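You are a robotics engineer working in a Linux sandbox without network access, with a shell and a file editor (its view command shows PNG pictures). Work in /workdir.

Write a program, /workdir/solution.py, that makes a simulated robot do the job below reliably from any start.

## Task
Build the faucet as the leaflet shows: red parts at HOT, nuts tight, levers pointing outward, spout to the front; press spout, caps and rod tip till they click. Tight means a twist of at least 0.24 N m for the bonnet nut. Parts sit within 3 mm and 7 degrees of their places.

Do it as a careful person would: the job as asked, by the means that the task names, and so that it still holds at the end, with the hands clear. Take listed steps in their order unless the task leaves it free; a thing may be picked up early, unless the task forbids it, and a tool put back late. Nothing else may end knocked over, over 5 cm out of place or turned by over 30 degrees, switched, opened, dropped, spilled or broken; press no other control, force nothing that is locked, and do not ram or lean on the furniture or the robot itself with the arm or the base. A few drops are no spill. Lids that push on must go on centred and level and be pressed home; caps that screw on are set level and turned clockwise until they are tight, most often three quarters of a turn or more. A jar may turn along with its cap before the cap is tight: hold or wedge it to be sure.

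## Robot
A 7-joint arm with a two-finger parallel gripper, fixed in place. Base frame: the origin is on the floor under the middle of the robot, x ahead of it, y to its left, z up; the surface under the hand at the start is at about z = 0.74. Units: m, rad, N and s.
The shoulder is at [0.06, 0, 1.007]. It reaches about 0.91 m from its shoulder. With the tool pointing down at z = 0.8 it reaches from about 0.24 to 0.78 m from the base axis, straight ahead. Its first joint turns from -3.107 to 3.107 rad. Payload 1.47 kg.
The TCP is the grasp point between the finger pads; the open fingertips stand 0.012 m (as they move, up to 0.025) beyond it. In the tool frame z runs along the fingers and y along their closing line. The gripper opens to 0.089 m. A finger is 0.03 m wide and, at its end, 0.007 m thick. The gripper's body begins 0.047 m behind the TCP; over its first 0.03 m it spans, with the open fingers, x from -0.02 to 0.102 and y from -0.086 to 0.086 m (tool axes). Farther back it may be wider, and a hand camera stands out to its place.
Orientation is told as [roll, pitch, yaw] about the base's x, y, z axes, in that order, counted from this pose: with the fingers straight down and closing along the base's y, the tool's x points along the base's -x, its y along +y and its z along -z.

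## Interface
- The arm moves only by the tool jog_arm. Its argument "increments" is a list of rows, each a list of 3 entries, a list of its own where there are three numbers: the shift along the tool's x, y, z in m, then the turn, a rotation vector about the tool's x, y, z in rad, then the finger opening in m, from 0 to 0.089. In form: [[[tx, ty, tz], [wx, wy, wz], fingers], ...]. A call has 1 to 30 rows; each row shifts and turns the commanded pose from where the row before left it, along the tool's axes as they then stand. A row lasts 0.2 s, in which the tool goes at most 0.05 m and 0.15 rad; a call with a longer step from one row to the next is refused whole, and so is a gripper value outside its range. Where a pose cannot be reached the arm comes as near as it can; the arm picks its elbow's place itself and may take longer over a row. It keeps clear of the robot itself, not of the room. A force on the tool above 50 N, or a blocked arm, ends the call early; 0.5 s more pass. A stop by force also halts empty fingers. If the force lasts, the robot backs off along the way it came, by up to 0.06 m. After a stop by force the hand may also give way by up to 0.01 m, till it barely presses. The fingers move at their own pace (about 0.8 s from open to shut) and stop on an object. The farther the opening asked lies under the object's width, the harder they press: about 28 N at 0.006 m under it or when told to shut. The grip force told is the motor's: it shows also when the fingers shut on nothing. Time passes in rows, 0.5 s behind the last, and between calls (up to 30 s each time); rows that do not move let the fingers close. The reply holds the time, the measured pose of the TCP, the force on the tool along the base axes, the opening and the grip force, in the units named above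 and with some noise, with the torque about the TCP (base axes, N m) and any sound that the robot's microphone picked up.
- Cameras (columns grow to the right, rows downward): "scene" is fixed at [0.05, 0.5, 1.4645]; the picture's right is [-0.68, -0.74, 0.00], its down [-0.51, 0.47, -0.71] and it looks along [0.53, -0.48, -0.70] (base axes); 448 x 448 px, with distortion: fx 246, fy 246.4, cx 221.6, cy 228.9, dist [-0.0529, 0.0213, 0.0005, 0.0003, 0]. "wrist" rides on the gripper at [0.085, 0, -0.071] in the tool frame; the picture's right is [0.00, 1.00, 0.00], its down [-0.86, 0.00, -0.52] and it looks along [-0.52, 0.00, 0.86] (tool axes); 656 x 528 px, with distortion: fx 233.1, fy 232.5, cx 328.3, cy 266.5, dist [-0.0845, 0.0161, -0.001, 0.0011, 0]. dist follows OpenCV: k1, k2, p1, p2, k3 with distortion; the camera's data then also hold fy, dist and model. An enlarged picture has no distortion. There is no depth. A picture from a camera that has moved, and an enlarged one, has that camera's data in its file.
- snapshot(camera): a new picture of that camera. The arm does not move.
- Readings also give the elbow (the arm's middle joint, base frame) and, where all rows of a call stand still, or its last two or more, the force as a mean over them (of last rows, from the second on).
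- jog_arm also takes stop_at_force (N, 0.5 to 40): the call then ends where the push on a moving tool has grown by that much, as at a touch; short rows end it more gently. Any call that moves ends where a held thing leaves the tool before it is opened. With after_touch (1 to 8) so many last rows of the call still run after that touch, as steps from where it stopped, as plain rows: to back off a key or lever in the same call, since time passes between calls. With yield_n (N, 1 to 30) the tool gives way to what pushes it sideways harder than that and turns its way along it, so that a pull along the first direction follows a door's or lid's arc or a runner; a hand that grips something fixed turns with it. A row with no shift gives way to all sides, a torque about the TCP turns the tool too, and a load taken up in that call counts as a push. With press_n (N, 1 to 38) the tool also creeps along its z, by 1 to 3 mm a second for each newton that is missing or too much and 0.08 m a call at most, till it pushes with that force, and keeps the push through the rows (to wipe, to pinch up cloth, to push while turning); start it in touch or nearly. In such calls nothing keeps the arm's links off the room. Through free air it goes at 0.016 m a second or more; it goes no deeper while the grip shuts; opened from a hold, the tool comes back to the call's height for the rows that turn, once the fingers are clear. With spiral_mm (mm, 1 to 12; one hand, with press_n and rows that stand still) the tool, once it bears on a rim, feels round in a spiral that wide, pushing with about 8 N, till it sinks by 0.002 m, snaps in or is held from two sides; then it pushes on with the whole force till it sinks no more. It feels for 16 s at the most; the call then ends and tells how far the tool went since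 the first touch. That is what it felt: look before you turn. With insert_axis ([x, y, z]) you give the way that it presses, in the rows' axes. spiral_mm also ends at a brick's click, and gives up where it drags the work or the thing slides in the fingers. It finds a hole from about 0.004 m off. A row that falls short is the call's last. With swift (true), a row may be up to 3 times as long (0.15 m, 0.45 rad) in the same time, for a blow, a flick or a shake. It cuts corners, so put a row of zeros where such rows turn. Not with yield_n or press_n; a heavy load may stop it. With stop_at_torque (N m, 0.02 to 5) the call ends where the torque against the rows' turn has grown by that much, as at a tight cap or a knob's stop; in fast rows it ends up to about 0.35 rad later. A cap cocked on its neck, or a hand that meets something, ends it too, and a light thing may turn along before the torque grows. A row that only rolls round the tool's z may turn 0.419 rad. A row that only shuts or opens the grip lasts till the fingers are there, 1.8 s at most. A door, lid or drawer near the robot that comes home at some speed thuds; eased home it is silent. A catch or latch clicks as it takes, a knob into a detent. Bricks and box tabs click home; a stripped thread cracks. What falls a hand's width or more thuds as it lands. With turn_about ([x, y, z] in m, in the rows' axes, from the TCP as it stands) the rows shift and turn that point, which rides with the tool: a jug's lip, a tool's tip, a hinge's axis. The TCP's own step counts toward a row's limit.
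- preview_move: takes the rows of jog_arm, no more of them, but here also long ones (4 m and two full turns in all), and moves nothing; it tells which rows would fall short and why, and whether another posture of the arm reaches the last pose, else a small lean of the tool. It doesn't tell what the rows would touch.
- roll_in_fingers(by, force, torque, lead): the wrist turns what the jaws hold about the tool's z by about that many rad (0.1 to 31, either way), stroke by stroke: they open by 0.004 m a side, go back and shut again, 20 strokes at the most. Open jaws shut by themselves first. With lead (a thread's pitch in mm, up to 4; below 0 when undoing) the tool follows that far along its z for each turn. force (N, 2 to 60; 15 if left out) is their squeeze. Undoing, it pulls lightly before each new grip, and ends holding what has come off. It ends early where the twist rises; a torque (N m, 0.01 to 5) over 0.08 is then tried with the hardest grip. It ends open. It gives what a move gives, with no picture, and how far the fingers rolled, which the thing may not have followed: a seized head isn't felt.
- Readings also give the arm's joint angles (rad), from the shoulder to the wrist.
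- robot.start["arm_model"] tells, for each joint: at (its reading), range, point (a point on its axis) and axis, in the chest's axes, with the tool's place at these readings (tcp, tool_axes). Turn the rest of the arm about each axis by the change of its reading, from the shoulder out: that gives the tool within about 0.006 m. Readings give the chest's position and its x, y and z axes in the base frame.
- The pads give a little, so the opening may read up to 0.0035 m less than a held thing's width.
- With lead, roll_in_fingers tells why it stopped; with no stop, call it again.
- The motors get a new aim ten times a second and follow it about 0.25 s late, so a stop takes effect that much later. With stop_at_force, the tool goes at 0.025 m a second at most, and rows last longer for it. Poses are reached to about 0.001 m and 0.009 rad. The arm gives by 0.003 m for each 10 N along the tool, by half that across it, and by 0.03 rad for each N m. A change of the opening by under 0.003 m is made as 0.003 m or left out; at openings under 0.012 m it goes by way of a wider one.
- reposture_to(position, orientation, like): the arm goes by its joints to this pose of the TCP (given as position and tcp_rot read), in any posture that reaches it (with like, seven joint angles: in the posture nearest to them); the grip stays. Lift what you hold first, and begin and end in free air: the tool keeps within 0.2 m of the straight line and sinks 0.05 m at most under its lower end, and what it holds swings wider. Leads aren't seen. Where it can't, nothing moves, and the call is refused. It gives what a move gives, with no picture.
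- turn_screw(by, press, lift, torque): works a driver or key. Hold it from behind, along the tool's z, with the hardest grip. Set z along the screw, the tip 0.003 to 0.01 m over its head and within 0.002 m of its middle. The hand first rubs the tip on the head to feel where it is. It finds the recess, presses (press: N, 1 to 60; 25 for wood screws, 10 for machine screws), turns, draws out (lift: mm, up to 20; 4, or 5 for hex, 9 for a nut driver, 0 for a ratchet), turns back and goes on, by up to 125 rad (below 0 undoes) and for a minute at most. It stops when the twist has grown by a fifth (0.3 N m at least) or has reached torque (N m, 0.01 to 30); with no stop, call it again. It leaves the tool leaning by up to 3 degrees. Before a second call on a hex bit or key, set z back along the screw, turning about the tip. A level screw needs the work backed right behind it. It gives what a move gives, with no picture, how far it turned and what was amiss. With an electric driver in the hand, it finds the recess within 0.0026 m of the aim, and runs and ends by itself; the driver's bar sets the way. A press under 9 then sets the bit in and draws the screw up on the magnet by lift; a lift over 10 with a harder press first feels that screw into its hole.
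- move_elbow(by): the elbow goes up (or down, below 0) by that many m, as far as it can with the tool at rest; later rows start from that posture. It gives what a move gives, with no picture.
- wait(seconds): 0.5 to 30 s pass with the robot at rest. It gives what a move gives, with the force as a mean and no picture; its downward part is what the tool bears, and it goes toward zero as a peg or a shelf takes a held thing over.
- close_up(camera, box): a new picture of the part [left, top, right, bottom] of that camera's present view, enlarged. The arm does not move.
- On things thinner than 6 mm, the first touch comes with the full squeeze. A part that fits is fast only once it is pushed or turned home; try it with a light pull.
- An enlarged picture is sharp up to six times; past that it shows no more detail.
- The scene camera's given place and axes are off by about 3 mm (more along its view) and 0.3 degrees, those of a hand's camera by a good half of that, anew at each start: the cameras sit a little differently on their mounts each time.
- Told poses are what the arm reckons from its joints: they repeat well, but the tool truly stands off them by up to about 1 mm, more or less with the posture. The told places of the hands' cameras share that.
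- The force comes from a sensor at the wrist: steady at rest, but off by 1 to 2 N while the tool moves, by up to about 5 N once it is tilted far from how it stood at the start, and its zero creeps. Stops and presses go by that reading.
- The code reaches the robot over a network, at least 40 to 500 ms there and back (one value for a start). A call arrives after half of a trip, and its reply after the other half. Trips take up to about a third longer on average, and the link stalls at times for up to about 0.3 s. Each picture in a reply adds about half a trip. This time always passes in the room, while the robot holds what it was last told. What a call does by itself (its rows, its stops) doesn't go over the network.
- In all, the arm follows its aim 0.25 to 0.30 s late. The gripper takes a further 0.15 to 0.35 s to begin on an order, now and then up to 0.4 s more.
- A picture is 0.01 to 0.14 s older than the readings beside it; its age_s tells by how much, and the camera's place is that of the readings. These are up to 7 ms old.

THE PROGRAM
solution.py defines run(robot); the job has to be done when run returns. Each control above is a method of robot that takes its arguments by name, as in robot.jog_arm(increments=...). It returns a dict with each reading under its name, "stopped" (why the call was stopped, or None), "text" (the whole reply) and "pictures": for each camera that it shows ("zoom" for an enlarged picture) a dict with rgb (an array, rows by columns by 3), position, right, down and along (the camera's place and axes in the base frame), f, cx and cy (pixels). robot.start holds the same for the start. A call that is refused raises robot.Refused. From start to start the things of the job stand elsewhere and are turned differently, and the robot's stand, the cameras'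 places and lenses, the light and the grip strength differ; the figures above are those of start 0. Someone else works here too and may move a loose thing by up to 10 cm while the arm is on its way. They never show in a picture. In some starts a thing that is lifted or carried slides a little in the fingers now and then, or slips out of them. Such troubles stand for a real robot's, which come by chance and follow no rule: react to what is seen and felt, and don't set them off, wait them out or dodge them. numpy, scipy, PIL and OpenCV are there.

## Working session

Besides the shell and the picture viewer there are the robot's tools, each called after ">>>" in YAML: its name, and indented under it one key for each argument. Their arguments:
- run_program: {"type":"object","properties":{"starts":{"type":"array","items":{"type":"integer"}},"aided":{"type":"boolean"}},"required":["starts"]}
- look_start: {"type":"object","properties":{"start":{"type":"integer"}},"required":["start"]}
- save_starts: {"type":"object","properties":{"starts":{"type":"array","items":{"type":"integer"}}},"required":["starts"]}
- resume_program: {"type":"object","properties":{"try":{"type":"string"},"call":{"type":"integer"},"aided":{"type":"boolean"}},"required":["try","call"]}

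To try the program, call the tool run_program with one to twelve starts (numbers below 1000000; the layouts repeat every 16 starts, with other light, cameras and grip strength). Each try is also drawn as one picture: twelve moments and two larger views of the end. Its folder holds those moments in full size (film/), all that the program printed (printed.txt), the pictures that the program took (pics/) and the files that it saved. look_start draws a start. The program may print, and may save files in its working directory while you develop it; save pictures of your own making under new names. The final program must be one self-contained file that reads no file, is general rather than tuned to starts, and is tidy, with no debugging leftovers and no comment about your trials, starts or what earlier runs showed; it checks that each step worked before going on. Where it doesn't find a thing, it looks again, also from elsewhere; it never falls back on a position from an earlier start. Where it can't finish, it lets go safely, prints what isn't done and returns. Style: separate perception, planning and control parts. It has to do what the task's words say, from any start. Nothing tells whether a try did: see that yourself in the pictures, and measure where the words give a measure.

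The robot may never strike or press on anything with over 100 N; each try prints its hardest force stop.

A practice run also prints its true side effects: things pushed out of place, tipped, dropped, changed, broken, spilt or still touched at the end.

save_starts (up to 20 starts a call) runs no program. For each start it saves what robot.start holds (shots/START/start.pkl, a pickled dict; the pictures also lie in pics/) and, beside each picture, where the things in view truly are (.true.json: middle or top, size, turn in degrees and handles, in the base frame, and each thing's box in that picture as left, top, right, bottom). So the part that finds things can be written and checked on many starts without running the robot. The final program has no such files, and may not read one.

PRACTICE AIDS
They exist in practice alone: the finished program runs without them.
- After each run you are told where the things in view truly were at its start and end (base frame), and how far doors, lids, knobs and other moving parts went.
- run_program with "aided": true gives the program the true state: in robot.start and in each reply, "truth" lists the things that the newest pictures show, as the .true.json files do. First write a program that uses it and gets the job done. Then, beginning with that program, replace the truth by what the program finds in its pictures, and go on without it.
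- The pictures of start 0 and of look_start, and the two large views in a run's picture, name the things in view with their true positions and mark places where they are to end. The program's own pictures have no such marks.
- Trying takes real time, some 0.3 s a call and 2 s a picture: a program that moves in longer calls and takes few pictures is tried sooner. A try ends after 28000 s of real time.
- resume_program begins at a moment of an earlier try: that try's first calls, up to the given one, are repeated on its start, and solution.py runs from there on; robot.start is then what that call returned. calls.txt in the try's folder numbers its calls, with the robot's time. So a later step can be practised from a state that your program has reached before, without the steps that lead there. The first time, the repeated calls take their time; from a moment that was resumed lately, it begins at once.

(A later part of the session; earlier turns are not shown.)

>>> run_program:
  starts: [1,2,3,5,6,8,9,11,12,13,14,15]

```text
start 1: the program ran to its end; ended at 83 s after 41 calls; force stops 0; side effects: none; picture: runs/017_start1/film.png
truly, at the start (base frame, m): red cartridge middle [0.59, 0.322, 0.785], turned -45.0 degrees; chrome bell cover middle [0.693, 0.137, 0.768], turned -143.0 degrees; faucet lever middle [0.477, 0.152, 0.757], turned -45.0 degrees; blue cartridge middle [0.308, 0.605, 0.785], turned -45.0 degrees; chrome bell cover middle [0.048, 0.492, 0.771], turned 65.0 degrees; faucet lever middle [0.138, 0.492, 0.757], turned 135.0 degrees; black base ring middle [0.214, 0.78, 0.75], turned 46.0 degrees; black base ring middle [0.265, 0.565, 0.754], turned -94.0 degrees; black base ring middle [0.436, 0.238, 0.754], turned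 -136.0 degrees; drain lift rod middle [0.163, 0.615, 0.794], turned -45.0 degrees; bonnet nut middle [0.662, 0.269, 0.758], turned -45.0 degrees; red index cap middle [0.62, 0.343, 0.755], turned 157.0 degrees; bonnet nut middle [0.255, 0.658, 0.758], turned -45.0 degrees; blue index cap middle [0.114, 0.393, 0.746], turned 144.0 degrees; faucet spout middle [0.567, 0.101, 0.803], turned -45.0 degrees; brass rod tip middle [0.354, 0.315, 0.757], turned -39.0 degrees
truly, at the end (base frame, m): red cartridge middle [0.59, 0.322, 0.785], turned -45.0 degrees; faucet lever middle [0.477, 0.152, 0.757], turned -45.0 degrees; blue cartridge middle [0.308, 0.605, 0.785], turned -45.0 degrees; chrome bell cover middle [0.048, 0.492, 0.771], turned 65.0 degrees; faucet lever middle [0.138, 0.492, 0.757], turned 135.0 degrees; black base ring middle [0.214, 0.78, 0.75], turned 46.0 degrees; black base ring middle [0.265, 0.565, 0.754], turned -94.0 degrees; black base ring middle [0.436, 0.238, 0.754], turned -136.0 degrees; drain lift rod middle [0.163, 0.615, 0.794], turned -45.0 degrees; red index cap middle [0.62, 0.343, 0.755], turned 157.0 degrees; bonnet nut middle [0.255, 0.658, 0.758], turned -45.0 degrees; blue index cap middle [0.114, 0.393, 0.746], turned 144.0 degrees; faucet spout middle [0.567, 0.101, 0.803], turned -45.0 degrees; brass rod tip middle [0.354, 0.315, 0.757], turned -39.0 degrees; faucet deck middle [0.414, 0.428, 0.777], turned -45.0 degrees; faucet parts board middle [0.371, 0.385, 0.756], turned -45.0 degrees
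deck [0.41375736 0.42781088 0.749     ] 0.7816420052548552 0.6903986567265367 ('left', 'right') [0.166734   0.39331159] [-0.08894777 -0.04621267  0.52156863]
touch 0.7496413601349979 [-0.2 -0.3  0.2]
left 0.75; left 0.78; left 0.72; stub 0.79; stub 0.81; stub 0.78; right 0.71; right 0.78; right 0.75; 
cal [-1.17  0.26 -0.66] [-2.  -4.5 -3.2] [0.4134 0.4275 0.7497] 44.93 0.21

start 2: the program crashed; ended at 43 s after 23 calls; force stops 0; side effects: none; picture: runs/017_start2/film.png
truly, at the start (base frame, m): red cartridge middle [0.661, 0.322, 0.785], turned -45.0 degrees; chrome bell cover middle [0.65, 0.21, 0.771], turned 95.0 degrees; faucet lever middle [0.548, 0.152, 0.757], turned -45.0 degrees; blue cartridge middle [0.378, 0.605, 0.785], turned -45.0 degrees; chrome bell cover middle [0.143, 0.662, 0.768], turned 150.0 degrees; faucet lever middle [0.208, 0.492, 0.757], turned 135.0 degrees; black base ring middle [0.3, 0.541, 0.754], turned -45.0 degrees; black base ring middle [0.307, 0.393, 0.754], turned -45.0 degrees; black base ring middle [0.469, 0.193, 0.754], turned -74.0 degrees; bonnet nut middle [0.714, 0.269, 0.758], turned -45.0 degrees; red index cap middle [0.619, 0.294, 0.755], turned -35.0 degrees; bonnet nut middle [0.313, 0.653, 0.758], turned -24.0 degrees; blue index cap middle [0.355, 0.697, 0.755], turned -169.0 degrees; faucet spout middle [0.638, 0.101, 0.803], turned -45.0 degrees; brass rod tip middle [0.412, 0.325, 0.757], turned 122.0 degrees
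truly, at the end (base frame, m): red cartridge middle [0.661, 0.322, 0.785], turned -45.0 degrees; chrome bell cover middle [0.65, 0.21, 0.771], turned 95.0 degrees; faucet lever middle [0.548, 0.152, 0.757], turned -45.0 degrees; blue cartridge middle [0.378, 0.605, 0.785], turned -45.0 degrees; chrome bell cover middle [0.143, 0.662, 0.768], turned 150.0 degrees; faucet lever middle [0.208, 0.492, 0.757], turned 135.0 degrees; black base ring middle [0.3, 0.541, 0.754], turned -45.0 degrees; black base ring middle [0.307, 0.393, 0.754], turned -45.0 degrees; black base ring middle [0.469, 0.193, 0.754], turned -74.0 degrees; drain lift rod middle [0.233, 0.615, 0.794], turned -45.0 degrees; bonnet nut middle [0.714, 0.269, 0.758], turned -45.0 degrees; red index cap middle [0.619, 0.294, 0.755], turned -35.0 degrees; bonnet nut middle [0.313, 0.653, 0.758], turned -24.0 degrees; blue index cap middle [0.355, 0.697, 0.755], turned -169.0 degrees; faucet spout middle [0.638, 0.101, 0.803], turned -45.0 degrees; brass rod tip middle [0.412, 0.325, 0.757], turned 122.0 degrees
deck [0.48225143 0.42880032 0.749     ] 0.7818240972154015 0.6865898854395521 ('left', 'right') [0.15705541 0.39930215] [-0.08770561 -0.1036787   0.44313725]
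touch 0.7502413601349979 [-0.3 -0.1  0.5]
left 0.77; left 0.8; left 0.75; stub 0.82; stub 0.83; Traceback (most recent call last):
  File "<frozen runpy>", line 203, in _run_module_as_main
  File "<frozen runpy>", line 88, in _run_code
  File "solution.py", line 866, in run
    b = Bench(robot); b.find_deck(); b.calibrate(); out = []
                                     ~~~~~~~~~~~^^
  File "solution.py", line 851, in calibrate
    view = self.look(pose(mesh.centre), 0.035, distance, roll, slant, )
  File "solution.py", line 803, in look
    self.go(hand)
    ~~~~~~~^^^^^^
  File "solution.py", line 797, in go
    self.arm.move(*plan_way(self.obstacles(but), self.arm.aim, goal, self.arm.opening, load))
    ~~~~~~~~~~~~~^^^^^^^^^^^^^^^^^^^^^^^^^^^^^^^^^^^^^^^^^^^^^^^^^^^^^^^^^^^^^^^^^^^^^^^^^^^^
  File "solution.py", line 733, in move
    raise Trouble(f"the arm fell short ({self.reply['stopped']})")
<run_path>.Trouble: the arm fell short (None)

start 3: the program ran to its end; ended at 63 s after 42 calls; force stops 0; side effects: none; picture: runs/017_start3/film.png
truly, at the start (base frame, m): red cartridge middle [0.696, 0.287, 0.785], turned -45.0 degrees; chrome bell cover middle [0.824, 0.084, 0.762], turned -146.0 degrees; faucet lever middle [0.583, 0.117, 0.757], turned -45.0 degrees; blue cartridge middle [0.413, 0.569, 0.785], turned -45.0 degrees; chrome bell cover middle [0.243, 0.336, 0.769], turned 143.0 degrees; faucet lever middle [0.244, 0.456, 0.757], turned 135.0 degrees; black base ring middle [0.136, 0.467, 0.754], turned -39.0 degrees; black base ring middle [0.327, 0.39, 0.754], turned -78.0 degrees; black base ring middle [0.609, 0.19, 0.754], turned 165.0 degrees; drain lift rod middle [0.268, 0.58, 0.794], turned -45.0 degrees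; bonnet nut middle [0.749, 0.245, 0.758], turned -77.0 degrees; red index cap middle [0.717, 0.334, 0.755], turned -148.0 degrees; bonnet nut middle [0.36, 0.622, 0.758], turned -45.0 degrees; blue index cap middle [0.29, 0.656, 0.755], turned -1.0 degrees; faucet spout middle [0.673, 0.066, 0.803], turned -45.0 degrees; brass rod tip middle [0.46, 0.319, 0.757], turned 135.0 degrees
truly, at the end (base frame, m): red cartridge middle [0.696, 0.287, 0.785], turned -45.0 degrees; chrome bell cover middle [0.824, 0.084, 0.762], turned -146.0 degrees; faucet lever middle [0.583, 0.117, 0.757], turned -45.0 degrees; blue cartridge middle [0.413, 0.569, 0.785], turned -45.0 degrees; chrome bell cover middle [0.243, 0.336, 0.769], turned 143.0 degrees; faucet lever middle [0.244, 0.456, 0.757], turned 135.0 degrees; black base ring middle [0.136, 0.467, 0.754], turned -39.0 degrees; black base ring middle [0.327, 0.39, 0.754], turned -78.0 degrees; black base ring middle [0.609, 0.19, 0.754], turned 165.0 degrees; drain lift rod middle [0.268, 0.58, 0.794], turned -45.0 degrees; bonnet nut middle [0.749, 0.245, 0.758], turned -77.0 degrees; red index cap middle [0.717, 0.334, 0.755], turned -148.0 degrees; bonnet nut middle [0.36, 0.622, 0.758], turned -45.0 degrees; blue index cap middle [0.29, 0.656, 0.755], turned -1.0 degrees; faucet spout middle [0.673, 0.066, 0.803], turned -45.0 degrees; brass rod tip middle [0.46, 0.319, 0.757], turned 135.0 degrees
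deck [0.5207405  0.39357604 0.749     ] 0.7834212501327709 0.6316256480741222 ('left', 'right') [0.16699842 0.39563   ] [-0.14953184 -0.03361654  0.41960784]
touch 0.7489413601349979 [-0.1  0.   0.7]
left 0.75; left 0.77; left 0.73; stub 0.77; stub 0.78; stub 0.78; right 0.75; right 0.77; right 0.76; 
cal [-1.63  0.45  0.5 ] [-1.  -1.7  0.6] [0.5196 0.3923 0.749 ] 45.03 0.11

start 5: the program ran to its end; ended at 58 s after 42 calls; force stops 0; side effects: none; picture: runs/017_start5/film.png
truly, at the start (base frame, m): red cartridge middle [0.661, 0.322, 0.785], turned -45.0 degrees; chrome bell cover middle [0.718, 0.182, 0.771], turned 82.0 degrees; faucet lever middle [0.548, 0.152, 0.757], turned -45.0 degrees; blue cartridge middle [0.378, 0.605, 0.785], turned -45.0 degrees; chrome bell cover middle [0.277, 0.757, 0.771], turned 90.0 degrees; faucet lever middle [0.209, 0.492, 0.757], turned 135.0 degrees; black base ring middle [0.165, 0.641, 0.754], turned -144.0 degrees; black base ring middle [0.297, 0.417, 0.754], turned -31.0 degrees; black base ring middle [0.465, 0.262, 0.754], turned 100.0 degrees; drain lift rod middle [0.233, 0.615, 0.794], turned -45.0 degrees; bonnet nut middle [0.714, 0.269, 0.758], turned -45.0 degrees; red index cap middle [0.665, 0.372, 0.755], turned 147.0 degrees; bonnet nut middle [0.322, 0.672, 0.758], turned 132.0 degrees; blue index cap middle [0.212, 0.423, 0.755], turned -38.0 degrees; faucet spout middle [0.63, 0.109, 0.765], turned -37.0 degrees; brass rod tip middle [0.416, 0.317, 0.757], turned -124.0 degrees
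truly, at the end (base frame, m): red cartridge middle [0.661, 0.322, 0.785], turned -45.0 degrees; chrome bell cover middle [0.718, 0.182, 0.771], turned 82.0 degrees; faucet lever middle [0.548, 0.152, 0.757], turned -45.0 degrees; blue cartridge middle [0.378, 0.605, 0.785], turned -45.0 degrees; chrome bell cover middle [0.277, 0.757, 0.771], turned 90.0 degrees; faucet lever middle [0.209, 0.492, 0.757], turned 135.0 degrees; black base ring middle [0.165, 0.641, 0.754], turned -144.0 degrees; black base ring middle [0.297, 0.417, 0.754], turned -31.0 degrees; black base ring middle [0.465, 0.262, 0.754], turned 100.0 degrees; drain lift rod middle [0.233, 0.615, 0.794], turned -45.0 degrees; bonnet nut middle [0.714, 0.269, 0.758], turned -45.0 degrees; red index cap middle [0.665, 0.372, 0.755], turned 147.0 degrees; bonnet nut middle [0.322, 0.672, 0.758], turned 132.0 degrees; blue index cap middle [0.212, 0.423, 0.755], turned -38.0 degrees; faucet spout middle [0.63, 0.109, 0.765], turned -37.0 degrees; brass rod tip middle [0.416, 0.317, 0.757], turned -124.0 degrees
deck [0.48497496 0.42764276 0.749     ] 0.7823254795386525 0.6521525267853089 ('left', 'right') [0.15709251 0.39492682] [-0.07598591 -0.07755852  0.43921569]
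touch 0.7495413601349978 [-0.2  0.   0.8]
left 0.78; left 0.78; left 0.74; stub 0.81; stub 0.82; stub 0.8; right 0.74; right 0.79; right 0.78; 
cal [0.26 0.76 2.21] [ 1.2 -1.4 -1.3] [0.4843 0.4277 0.7497] 44.99 0.12

start 6: the program ran to its end; ended at 61 s after 41 calls; force stops 0; side effects: none; picture: runs/017_start6/film.png
truly, at the start (base frame, m): red cartridge middle [0.626, 0.287, 0.785], turned -45.0 degrees; chrome bell cover middle [0.752, 0.074, 0.762], turned 150.0 degrees; faucet lever middle [0.513, 0.117, 0.757], turned -45.0 degrees; blue cartridge middle [0.343, 0.569, 0.785], turned -45.0 degrees; chrome bell cover middle [0.193, 0.656, 0.771], turned -4.0 degrees; faucet lever middle [0.157, 0.444, 0.757], turned -154.0 degrees; black base ring middle [0.083, 0.469, 0.754], turned 36.0 degrees; black base ring middle [0.292, 0.394, 0.754], turned 152.0 degrees; black base ring middle [0.464, 0.199, 0.754], turned 59.0 degrees; drain lift rod middle [0.198, 0.58, 0.794], turned -45.0 degrees; bonnet nut middle [0.679, 0.234, 0.758], turned -45.0 degrees; red index cap middle [0.334, 0.246, 0.755], turned 116.0 degrees; bonnet nut middle [0.29, 0.622, 0.758], turned -45.0 degrees; blue index cap middle [0.058, 0.523, 0.755], turned 131.0 degrees; faucet spout middle [0.59, 0.088, 0.765], turned -65.0 degrees; brass rod tip middle [0.415, 0.292, 0.757], turned 75.0 degrees
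truly, at the end (base frame, m): red cartridge middle [0.626, 0.287, 0.785], turned -45.0 degrees; chrome bell cover middle [0.752, 0.074, 0.762], turned 150.0 degrees; faucet lever middle [0.513, 0.117, 0.757], turned -45.0 degrees; blue cartridge middle [0.343, 0.569, 0.785], turned -45.0 degrees; chrome bell cover middle [0.193, 0.656, 0.771], turned -4.0 degrees; faucet lever middle [0.157, 0.444, 0.757], turned -154.0 degrees; black base ring middle [0.083, 0.469, 0.754], turned 36.0 degrees; black base ring middle [0.292, 0.394, 0.754], turned 152.0 degrees; black base ring middle [0.464, 0.199, 0.754], turned 59.0 degrees; drain lift rod middle [0.198, 0.58, 0.794], turned -45.0 degrees; bonnet nut middle [0.679, 0.234, 0.758], turned -45.0 degrees; red index cap middle [0.334, 0.246, 0.755], turned 116.0 degrees; bonnet nut middle [0.29, 0.622, 0.758], turned -45.0 degrees; blue index cap middle [0.058, 0.523, 0.755], turned 131.0 degrees; faucet spout middle [0.59, 0.088, 0.765], turned -65.0 degrees; brass rod tip middle [0.415, 0.292, 0.757], turned 75.0 degrees
deck [0.44919349 0.3929302  0.749     ] 0.7829499565736304 0.6890282059965742 ('left', 'right') [0.16440232 0.39032292] [-0.10638046 -0.06713915  0.39607843]
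touch 0.7496413601349979 [ 0.  -0.2  0.3]
left 0.77; left 0.79; left 0.75; stub 0.81; stub 0.82; stub 0.82; right 0.74; right 0.79; right 0.77; 
cal [ 0.98 -0.02 -2.42] [1.9 1.1 1.1] [0.4476 0.3929 0.7497] 45.19 0.24

start 8: the program ran to its end; ended at 58 s after 40 calls; force stops 0; side effects: none; picture: runs/017_start8/film.png
truly, at the start (base frame, m): red cartridge middle [0.555, 0.287, 0.785], turned -45.0 degrees; chrome bell cover middle [0.741, 0.134, 0.762], turned 11.0 degrees; faucet lever middle [0.443, 0.132, 0.757], turned 126.0 degrees; blue cartridge middle [0.272, 0.569, 0.785], turned -45.0 degrees; chrome bell cover middle [-0.042, 0.462, 0.767], turned 34.0 degrees; faucet lever middle [0.102, 0.456, 0.757], turned 135.0 degrees; black base ring middle [0.293, 0.186, 0.754], turned 58.0 degrees; black base ring middle [0.187, 0.384, 0.754], turned 141.0 degrees; black base ring middle [0.414, 0.212, 0.754], turned 40.0 degrees; drain lift rod middle [0.127, 0.58, 0.794], turned -45.0 degrees; bonnet nut middle [0.608, 0.234, 0.758], turned -45.0 degrees; red index cap middle [0.525, 0.351, 0.755], turned -37.0 degrees; bonnet nut middle [0.236, 0.614, 0.758], turned 51.0 degrees; blue index cap middle [0.104, 0.644, 0.755], turned 174.0 degrees; faucet spout middle [0.532, 0.066, 0.803], turned -45.0 degrees; brass rod tip middle [0.329, 0.309, 0.757], turned 148.0 degrees
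truly, at the end (base frame, m): red cartridge middle [0.555, 0.287, 0.785], turned -45.0 degrees; chrome bell cover middle [0.741, 0.134, 0.762], turned 11.0 degrees; faucet lever middle [0.443, 0.132, 0.757], turned 126.0 degrees; blue cartridge middle [0.272, 0.569, 0.785], turned -45.0 degrees; chrome bell cover middle [-0.042, 0.462, 0.767], turned 34.0 degrees; faucet lever middle [0.102, 0.456, 0.757], turned 135.0 degrees; black base ring middle [0.293, 0.186, 0.754], turned 58.0 degrees; black base ring middle [0.187, 0.384, 0.754], turned 141.0 degrees; black base ring middle [0.414, 0.212, 0.754], turned 40.0 degrees; drain lift rod middle [0.127, 0.58, 0.794], turned -45.0 degrees; bonnet nut middle [0.608, 0.234, 0.758], turned -45.0 degrees; red index cap middle [0.525, 0.351, 0.755], turned -37.0 degrees; bonnet nut middle [0.236, 0.614, 0.758], turned 51.0 degrees; blue index cap middle [0.104, 0.644, 0.755], turned 174.0 degrees; faucet spout middle [0.532, 0.066, 0.803], turned -45.0 degrees; brass rod tip middle [0.329, 0.309, 0.757], turned 148.0 degrees
deck [0.37772434 0.39496156 0.749     ] 0.7861556450983268 0.6646246646480376 ('left', 'right') [0.17411026 0.39309245] [-0.12981176  0.          0.44705882]
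touch 0.7489413601349979 [ 0.  -0.5  0.1]
left 0.77; left 0.79; left 0.75; stub 0.81; stub 0.81; stub 0.8; right 0.74; right 0.77; right 0.77; 
cal [-0.49  1.52 -0.28] [-2.6  0.   3.4] [0.3777 0.3925 0.7492] 45.04 0.13

start 9: the program ran to its end; ended at 62 s after 43 calls; force stops 0; side effects: none; picture: runs/017_start9/film.png
truly, at the start (base frame, m): red cartridge middle [0.626, 0.286, 0.785], turned -45.0 degrees; chrome bell cover middle [0.757, 0.136, 0.77], turned -148.0 degrees; faucet lever middle [0.513, 0.117, 0.757], turned -45.0 degrees; blue cartridge middle [0.343, 0.569, 0.785], turned -45.0 degrees; chrome bell cover middle [0.11, 0.602, 0.771], turned 153.0 degrees; faucet lever middle [0.173, 0.456, 0.757], turned 135.0 degrees; black base ring middle [0.008, 0.498, 0.75], turned 82.0 degrees; black base ring middle [0.231, 0.353, 0.754], turned 161.0 degrees; black base ring middle [0.617, 0.352, 0.754], turned -135.0 degrees; drain lift rod middle [0.198, 0.58, 0.794], turned -45.0 degrees; bonnet nut middle [0.679, 0.233, 0.758], turned -45.0 degrees; red index cap middle [0.466, 0.251, 0.755], turned -92.0 degrees; bonnet nut middle [0.29, 0.622, 0.758], turned -45.0 degrees; blue index cap middle [0.226, 0.679, 0.755], turned 34.0 degrees; faucet spout middle [0.627, 0.08, 0.765], turned 48.0 degrees; brass rod tip middle [0.306, 0.384, 0.757], turned -47.0 degrees
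truly, at the end (base frame, m): red cartridge middle [0.626, 0.286, 0.785], turned -45.0 degrees; chrome bell cover middle [0.757, 0.136, 0.77], turned -148.0 degrees; faucet lever middle [0.513, 0.117, 0.757], turned -45.0 degrees; blue cartridge middle [0.343, 0.569, 0.785], turned -45.0 degrees; chrome bell cover middle [0.11, 0.602, 0.771], turned 153.0 degrees; faucet lever middle [0.173, 0.456, 0.757], turned 135.0 degrees; black base ring middle [0.008, 0.498, 0.75], turned 82.0 degrees; black base ring middle [0.231, 0.353, 0.754], turned 160.0 degrees; black base ring middle [0.617, 0.352, 0.754], turned -135.0 degrees; drain lift rod middle [0.198, 0.58, 0.794], turned -45.0 degrees; bonnet nut middle [0.679, 0.233, 0.758], turned -45.0 degrees; red index cap middle [0.466, 0.251, 0.755], turned -92.0 degrees; bonnet nut middle [0.29, 0.622, 0.758], turned -45.0 degrees; blue index cap middle [0.226, 0.679, 0.755], turned 34.0 degrees; faucet spout middle [0.627, 0.08, 0.765], turned 49.0 degrees; brass rod tip middle [0.306, 0.384, 0.757], turned -47.0 degrees
deck [0.44819438 0.39026975 0.749     ] 0.7840718735194651 0.638955489481599 ('left', 'right') [0.16549481 0.39638028] [-0.13353157 -0.03208828  0.35686275]
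touch 0.7492413601349979 [-0.3  0.2  0.2]
left 0.71; left 0.74; left 0.68; stub 0.71; stub 0.75; stub 0.73; right 0.69; right 0.73; right 0.69; 
cal [ 1.99 -2.12  0.17] [1.1 1.4 0. ] [0.449  0.393  0.7494] 45.05 0.16

start 11: the program ran to its end; ended at 69 s after 41 calls; force stops 0; side effects: none; picture: runs/017_start11/film.png
truly, at the start (base frame, m): red cartridge middle [0.697, 0.286, 0.785], turned -45.0 degrees; chrome bell cover middle [0.808, 0.074, 0.762], turned 33.0 degrees; faucet lever middle [0.583, 0.117, 0.757], turned -45.0 degrees; blue cartridge middle [0.414, 0.569, 0.785], turned -45.0 degrees; chrome bell cover middle [0.276, 0.653, 0.771], turned -64.0 degrees; faucet lever middle [0.244, 0.456, 0.757], turned 135.0 degrees; black base ring middle [0.354, 0.263, 0.754], turned -46.0 degrees; black base ring middle [0.289, 0.36, 0.754], turned 77.0 degrees; black base ring middle [0.633, 0.209, 0.754], turned -45.0 degrees; drain lift rod middle [0.269, 0.58, 0.794], turned -45.0 degrees; bonnet nut middle [0.756, 0.245, 0.758], turned 109.0 degrees; red index cap middle [0.562, 0.223, 0.755], turned -94.0 degrees; bonnet nut middle [0.361, 0.622, 0.758], turned -45.0 degrees; blue index cap middle [0.393, 0.648, 0.755], turned -147.0 degrees; faucet spout middle [0.673, 0.066, 0.803], turned -45.0 degrees; brass rod tip middle [0.511, 0.253, 0.757], turned 92.0 degrees
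truly, at the end (base frame, m): red cartridge middle [0.697, 0.286, 0.785], turned -45.0 degrees; faucet lever middle [0.583, 0.117, 0.757], turned -45.0 degrees; blue cartridge middle [0.414, 0.569, 0.785], turned -45.0 degrees; chrome bell cover middle [0.276, 0.653, 0.771], turned -65.0 degrees; faucet lever middle [0.244, 0.456, 0.757], turned 135.0 degrees; black base ring middle [0.354, 0.263, 0.754], turned -46.0 degrees; black base ring middle [0.289, 0.36, 0.754], turned 77.0 degrees; black base ring middle [0.633, 0.209, 0.754], turned -45.0 degrees; drain lift rod middle [0.269, 0.58, 0.794], turned -45.0 degrees; red index cap middle [0.562, 0.223, 0.755], turned -94.0 degrees; bonnet nut middle [0.361, 0.622, 0.758], turned -45.0 degrees; blue index cap middle [0.393, 0.648, 0.755], turned -147.0 degrees; faucet spout middle [0.673, 0.066, 0.803], turned -45.0 degrees; brass rod tip middle [0.511, 0.253, 0.757], turned 92.0 degrees; faucet leaflet middle [0.656, 0.632, 0.873], turned -46.0 degrees; faucet deck middle [0.52, 0.392, 0.777], turned -45.0 degrees
deck [0.51966355 0.39074795 0.749     ] 0.7866595252743003 0.5984791373967027 ('left', 'right') [0.16440232 0.38926232] [-0.19069004  0.          0.45882353]
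touch 0.7493413601349979 [-0.4 -0.5  0.5]
left 0.74; left 0.79; left 0.72; stub 0.76; stub 0.78; stub 0.78; right 0.73; right 0.78; right 0.76; 
cal [-0.92 -1.27 -1.02] [1.4 0.3 0.9] [0.5198 0.3922 0.7494] 44.97 0.05

start 12: the program ran to its end; ended at 58 s after 40 calls; force stops 0; side effects: none; picture: runs/017_start12/film.png
truly, at the start (base frame, m): red cartridge middle [0.626, 0.357, 0.785], turned -45.0 degrees; chrome bell cover middle [0.799, 0.211, 0.762], turned 99.0 degrees; faucet lever middle [0.528, 0.199, 0.757], turned 117.0 degrees; blue cartridge middle [0.343, 0.64, 0.785], turned -45.0 degrees; chrome bell cover middle [0.013, 0.601, 0.768], turned -123.0 degrees; faucet lever middle [0.173, 0.527, 0.757], turned 135.0 degrees; black base ring middle [0.114, 0.489, 0.754], turned -35.0 degrees; black base ring middle [0.419, 0.226, 0.754], turned 95.0 degrees; black base ring middle [0.562, 0.28, 0.754], turned -45.0 degrees; drain lift rod middle [0.198, 0.651, 0.794], turned -45.0 degrees; bonnet nut middle [0.684, 0.294, 0.758], turned 58.0 degrees; red index cap middle [0.469, 0.32, 0.755], turned -146.0 degrees; bonnet nut middle [0.29, 0.693, 0.758], turned -45.0 degrees; blue index cap middle [0.111, 0.665, 0.755], turned -48.0 degrees; faucet spout middle [0.608, 0.115, 0.765], turned 50.0 degrees; brass rod tip middle [0.317, 0.34, 0.757], turned 174.0 degrees
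truly, at the end (base frame, m): red cartridge middle [0.626, 0.357, 0.785], turned -45.0 degrees; chrome bell cover middle [0.799, 0.211, 0.762], turned 99.0 degrees; faucet lever middle [0.528, 0.199, 0.757], turned 117.0 degrees; blue cartridge middle [0.343, 0.64, 0.785], turned -45.0 degrees; chrome bell cover middle [0.013, 0.601, 0.768], turned -123.0 degrees; faucet lever middle [0.173, 0.527, 0.757], turned 135.0 degrees; black base ring middle [0.114, 0.489, 0.754], turned -35.0 degrees; black base ring middle [0.419, 0.226, 0.754], turned 95.0 degrees; black base ring middle [0.562, 0.28, 0.754], turned -45.0 degrees; drain lift rod middle [0.198, 0.651, 0.794], turned -45.0 degrees; bonnet nut middle [0.684, 0.294, 0.758], turned 58.0 degrees; red index cap middle [0.469, 0.32, 0.755], turned -146.0 degrees; bonnet nut middle [0.29, 0.693, 0.758], turned -45.0 degrees; blue index cap middle [0.111, 0.665, 0.755], turned -48.0 degrees; faucet spout middle [0.608, 0.115, 0.765], turned 50.0 degrees; brass rod tip middle [0.317, 0.34, 0.757], turned 174.0 degrees
deck [0.44924712 0.46273288 0.749     ] 0.7854414349657628 0.6408971967157042 ('left', 'right') [0.16548599 0.39579681] [-0.12847853 -0.02797365  0.50588235]
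touch 0.7490413601349979 [-0.2 -0.2  0.8]
left 0.74; left 0.75; left 0.7; stub 0.79; stub 0.79; stub 0.79; right 0.71; right 0.75; right 0.74; 
cal [ 0.84  0.12 -0.8 ] [-2.1 -2.1 -0.7] [0.4488 0.4631 0.7492] 45.04 0.18

start 13: the program ran to its end; ended at 58 s after 43 calls; force stops 0; side effects: none; picture: runs/017_start13/film.png
truly, at the start (base frame, m): red cartridge middle [0.595, -0.19, 0.785], turned -90.0 degrees; chrome bell cover middle [0.606, -0.377, 0.771], turned -1.0 degrees; faucet lever middle [0.378, -0.234, 0.757], turned -171.0 degrees; blue cartridge middle [0.595, 0.21, 0.785], turned -90.0 degrees; chrome bell cover middle [0.326, 0.245, 0.771], turned 70.0 degrees; faucet lever middle [0.395, 0.25, 0.757], turned 90.0 degrees; black base ring middle [0.305, 0.337, 0.751], turned -22.0 degrees; black base ring middle [0.364, 0.105, 0.754], turned -70.0 degrees; black base ring middle [0.385, -0.167, 0.754], turned -88.0 degrees; drain lift rod middle [0.5, 0.32, 0.794], turned -90.0 degrees; bonnet nut middle [0.595, -0.265, 0.758], turned -90.0 degrees; red index cap middle [0.623, -0.116, 0.755], turned -180.0 degrees; bonnet nut middle [0.579, 0.278, 0.758], turned -157.0 degrees; blue index cap middle [0.588, 0.399, 0.755], turned -6.0 degrees; faucet spout middle [0.423, -0.33, 0.803], turned -90.0 degrees; brass rod tip middle [0.432, 0.002, 0.757], turned 54.0 degrees
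truly, at the end (base frame, m): red cartridge middle [0.595, -0.19, 0.785], turned -90.0 degrees; chrome bell cover middle [0.606, -0.377, 0.771], turned -1.0 degrees; faucet lever middle [0.378, -0.234, 0.757], turned -171.0 degrees; blue cartridge middle [0.595, 0.21, 0.785], turned -90.0 degrees; chrome bell cover middle [0.326, 0.245, 0.771], turned 70.0 degrees; faucet lever middle [0.395, 0.25, 0.757], turned 90.0 degrees; black base ring middle [0.305, 0.337, 0.751], turned -22.0 degrees; black base ring middle [0.364, 0.105, 0.754], turned -70.0 degrees; black base ring middle [0.385, -0.167, 0.754], turned -88.0 degrees; drain lift rod middle [0.5, 0.32, 0.794], turned -90.0 degrees; bonnet nut middle [0.595, -0.265, 0.758], turned -90.0 degrees; red index cap middle [0.623, -0.116, 0.755], turned -180.0 degrees; bonnet nut middle [0.579, 0.278, 0.758], turned -157.0 degrees; blue index cap middle [0.588, 0.399, 0.755], turned -6.0 degrees; faucet spout middle [0.423, -0.33, 0.803], turned -90.0 degrees; brass rod tip middle [0.432, 0.002, 0.757], turned 54.0 degrees
deck [0.54353214 0.01035791 0.749     ] 0.001285325162369927 0.6577048424412711 ('left', 'right') [0.1635     0.38700002] [-0.10451269 -0.05284262  0.4745098 ]
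touch 0.7488413601349979 [-0.1  0.   0.4]
left 0.78; left 0.8; left 0.73; stub 0.81; stub 0.82; stub 0.83; right 0.74; right 0.8; right 0.78; 
cal [ 1.19  0.33 -1.25] [ 0.9  0.  -0.8] [0.5444 0.0098 0.7489] -0.02 0.08

start 14: the program ran to its end; ended at 63 s after 41 calls; force stops 0; side effects: none; picture: runs/017_start14/film.png
truly, at the start (base frame, m): red cartridge middle [0.545, -0.29, 0.785], turned -90.0 degrees; chrome bell cover middle [0.49, -0.421, 0.771], turned 100.0 degrees; faucet lever middle [0.345, -0.33, 0.757], turned -90.0 degrees; blue cartridge middle [0.545, 0.11, 0.785], turned -90.0 degrees; chrome bell cover middle [0.281, 0.224, 0.771], turned -69.0 degrees; faucet lever middle [0.357, 0.149, 0.757], turned -6.0 degrees; black base ring middle [0.456, 0.284, 0.754], turned 105.0 degrees; black base ring middle [0.314, 0.006, 0.754], turned -29.0 degrees; black base ring middle [0.416, -0.295, 0.754], turned -152.0 degrees; drain lift rod middle [0.45, 0.22, 0.794], turned -90.0 degrees; bonnet nut middle [0.545, -0.365, 0.758], turned -90.0 degrees; bonnet nut middle [0.545, 0.185, 0.758], turned -90.0 degrees; blue index cap middle [0.376, 0.299, 0.755], turned 162.0 degrees; faucet spout middle [0.373, -0.43, 0.803], turned -90.0 degrees; brass rod tip middle [0.385, -0.166, 0.757], turned -5.0 degrees
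truly, at the end (base frame, m): red cartridge middle [0.545, -0.29, 0.785], turned -90.0 degrees; chrome bell cover middle [0.49, -0.421, 0.771], turned 100.0 degrees; faucet lever middle [0.345, -0.33, 0.757], turned -90.0 degrees; blue cartridge middle [0.545, 0.11, 0.785], turned -90.0 degrees; chrome bell cover middle [0.281, 0.224, 0.771], turned -69.0 degrees; faucet lever middle [0.357, 0.149, 0.757], turned -6.0 degrees; black base ring middle [0.456, 0.284, 0.754], turned 105.0 degrees; black base ring middle [0.314, 0.006, 0.754], turned -29.0 degrees; black base ring middle [0.416, -0.295, 0.754], turned -152.0 degrees; drain lift rod middle [0.45, 0.22, 0.794], turned -90.0 degrees; bonnet nut middle [0.545, -0.365, 0.758], turned -90.0 degrees; red index cap middle [0.406, -0.233, 0.755], turned 172.0 degrees; bonnet nut middle [0.545, 0.185, 0.758], turned -90.0 degrees; blue index cap middle [0.376, 0.299, 0.755], turned 162.0 degrees; faucet spout middle [0.373, -0.43, 0.803], turned -90.0 degrees; brass rod tip middle [0.385, -0.166, 0.757], turned -5.0 degrees
deck [ 0.49540731 -0.08753504  0.749     ] 0.000383916159990497 0.6100042886553817 ('left', 'right') [0.16200002 0.38700002] [-0.09962988 -0.05465841  0.43529412]
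touch 0.7491413601349979 [ 0.1 -0.1  0.2]
left 0.75; left 0.77; left 0.74; stub 0.78; stub 0.78; stub 0.79; right 0.75; right 0.78; right 0.76; 
cal [ 0.04  1.29 -1.07] [ 1.5  1.9 -1.3] [ 0.4948 -0.0898  0.7491] 0.02 0.09

start 15: the program ran to its end; ended at 76 s after 40 calls; force stops 0; side effects: none; picture: runs/017_start15/film.png
truly, at the start (base frame, m): red cartridge middle [0.732, 0.251, 0.785], turned -45.0 degrees; chrome bell cover middle [0.863, 0.065, 0.762], turned 37.0 degrees; faucet lever middle [0.619, 0.081, 0.757], turned -45.0 degrees; blue cartridge middle [0.449, 0.534, 0.785], turned -45.0 degrees; chrome bell cover middle [0.142, 0.425, 0.767], turned 65.0 degrees; faucet lever middle [0.279, 0.421, 0.757], turned 135.0 degrees; black base ring middle [0.368, 0.258, 0.754], turned -153.0 degrees; black base ring middle [0.344, 0.342, 0.754], turned 61.0 degrees; black base ring middle [0.667, 0.206, 0.754], turned 46.0 degrees; drain lift rod middle [0.304, 0.545, 0.794], turned -45.0 degrees; bonnet nut middle [0.785, 0.198, 0.758], turned -45.0 degrees; red index cap middle [0.555, 0.21, 0.755], turned 28.0 degrees; bonnet nut middle [0.393, 0.601, 0.758], turned 9.0 degrees; blue index cap middle [0.373, 0.539, 0.755], turned 69.0 degrees; faucet spout middle [0.709, 0.031, 0.803], turned -45.0 degrees; brass rod tip middle [0.47, 0.207, 0.757], turned 50.0 degrees
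truly, at the end (base frame, m): red cartridge middle [0.732, 0.251, 0.785], turned -45.0 degrees; faucet lever middle [0.619, 0.081, 0.757], turned -45.0 degrees; blue cartridge middle [0.449, 0.534, 0.785], turned -45.0 degrees; chrome bell cover middle [0.142, 0.425, 0.767], turned 65.0 degrees; faucet lever middle [0.279, 0.421, 0.757], turned 135.0 degrees; black base ring middle [0.368, 0.258, 0.754], turned -153.0 degrees; black base ring middle [0.344, 0.342, 0.754], turned 61.0 degrees; black base ring middle [0.667, 0.206, 0.754], turned 46.0 degrees; drain lift rod middle [0.304, 0.545, 0.794], turned -45.0 degrees; red index cap middle [0.555, 0.21, 0.755], turned 28.0 degrees; bonnet nut middle [0.393, 0.601, 0.758], turned 9.0 degrees; blue index cap middle [0.373, 0.539, 0.755], turned 69.0 degrees; faucet spout middle [0.709, 0.031, 0.803], turned -45.0 degrees; brass rod tip middle [0.47, 0.207, 0.757], turned 50.0 degrees; faucet deck middle [0.555, 0.357, 0.777], turned -45.0 degrees; faucet leaflet middle [0.725, 0.535, 0.873], turned -48.0 degrees
deck [0.55177979 0.35852299 0.749     ] 0.7783229260168824 0.5622152561579664 ('left', 'right') [0.17017889 0.39126107] [-0.11672449 -0.04959679  0.45490196]
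touch 0.7492413601349979 [-0.5  0.1  0. ]
left 0.74; left 0.79; left 0.74; stub 0.78; stub 0.39; stub 0.81; right 0.72; right 0.8; right 0.78; 
cal [ 0.62  1.49 -3.64] [0.7 6.2 0.1] [0.5551 0.3573 0.7493] 45.07 0.16
```

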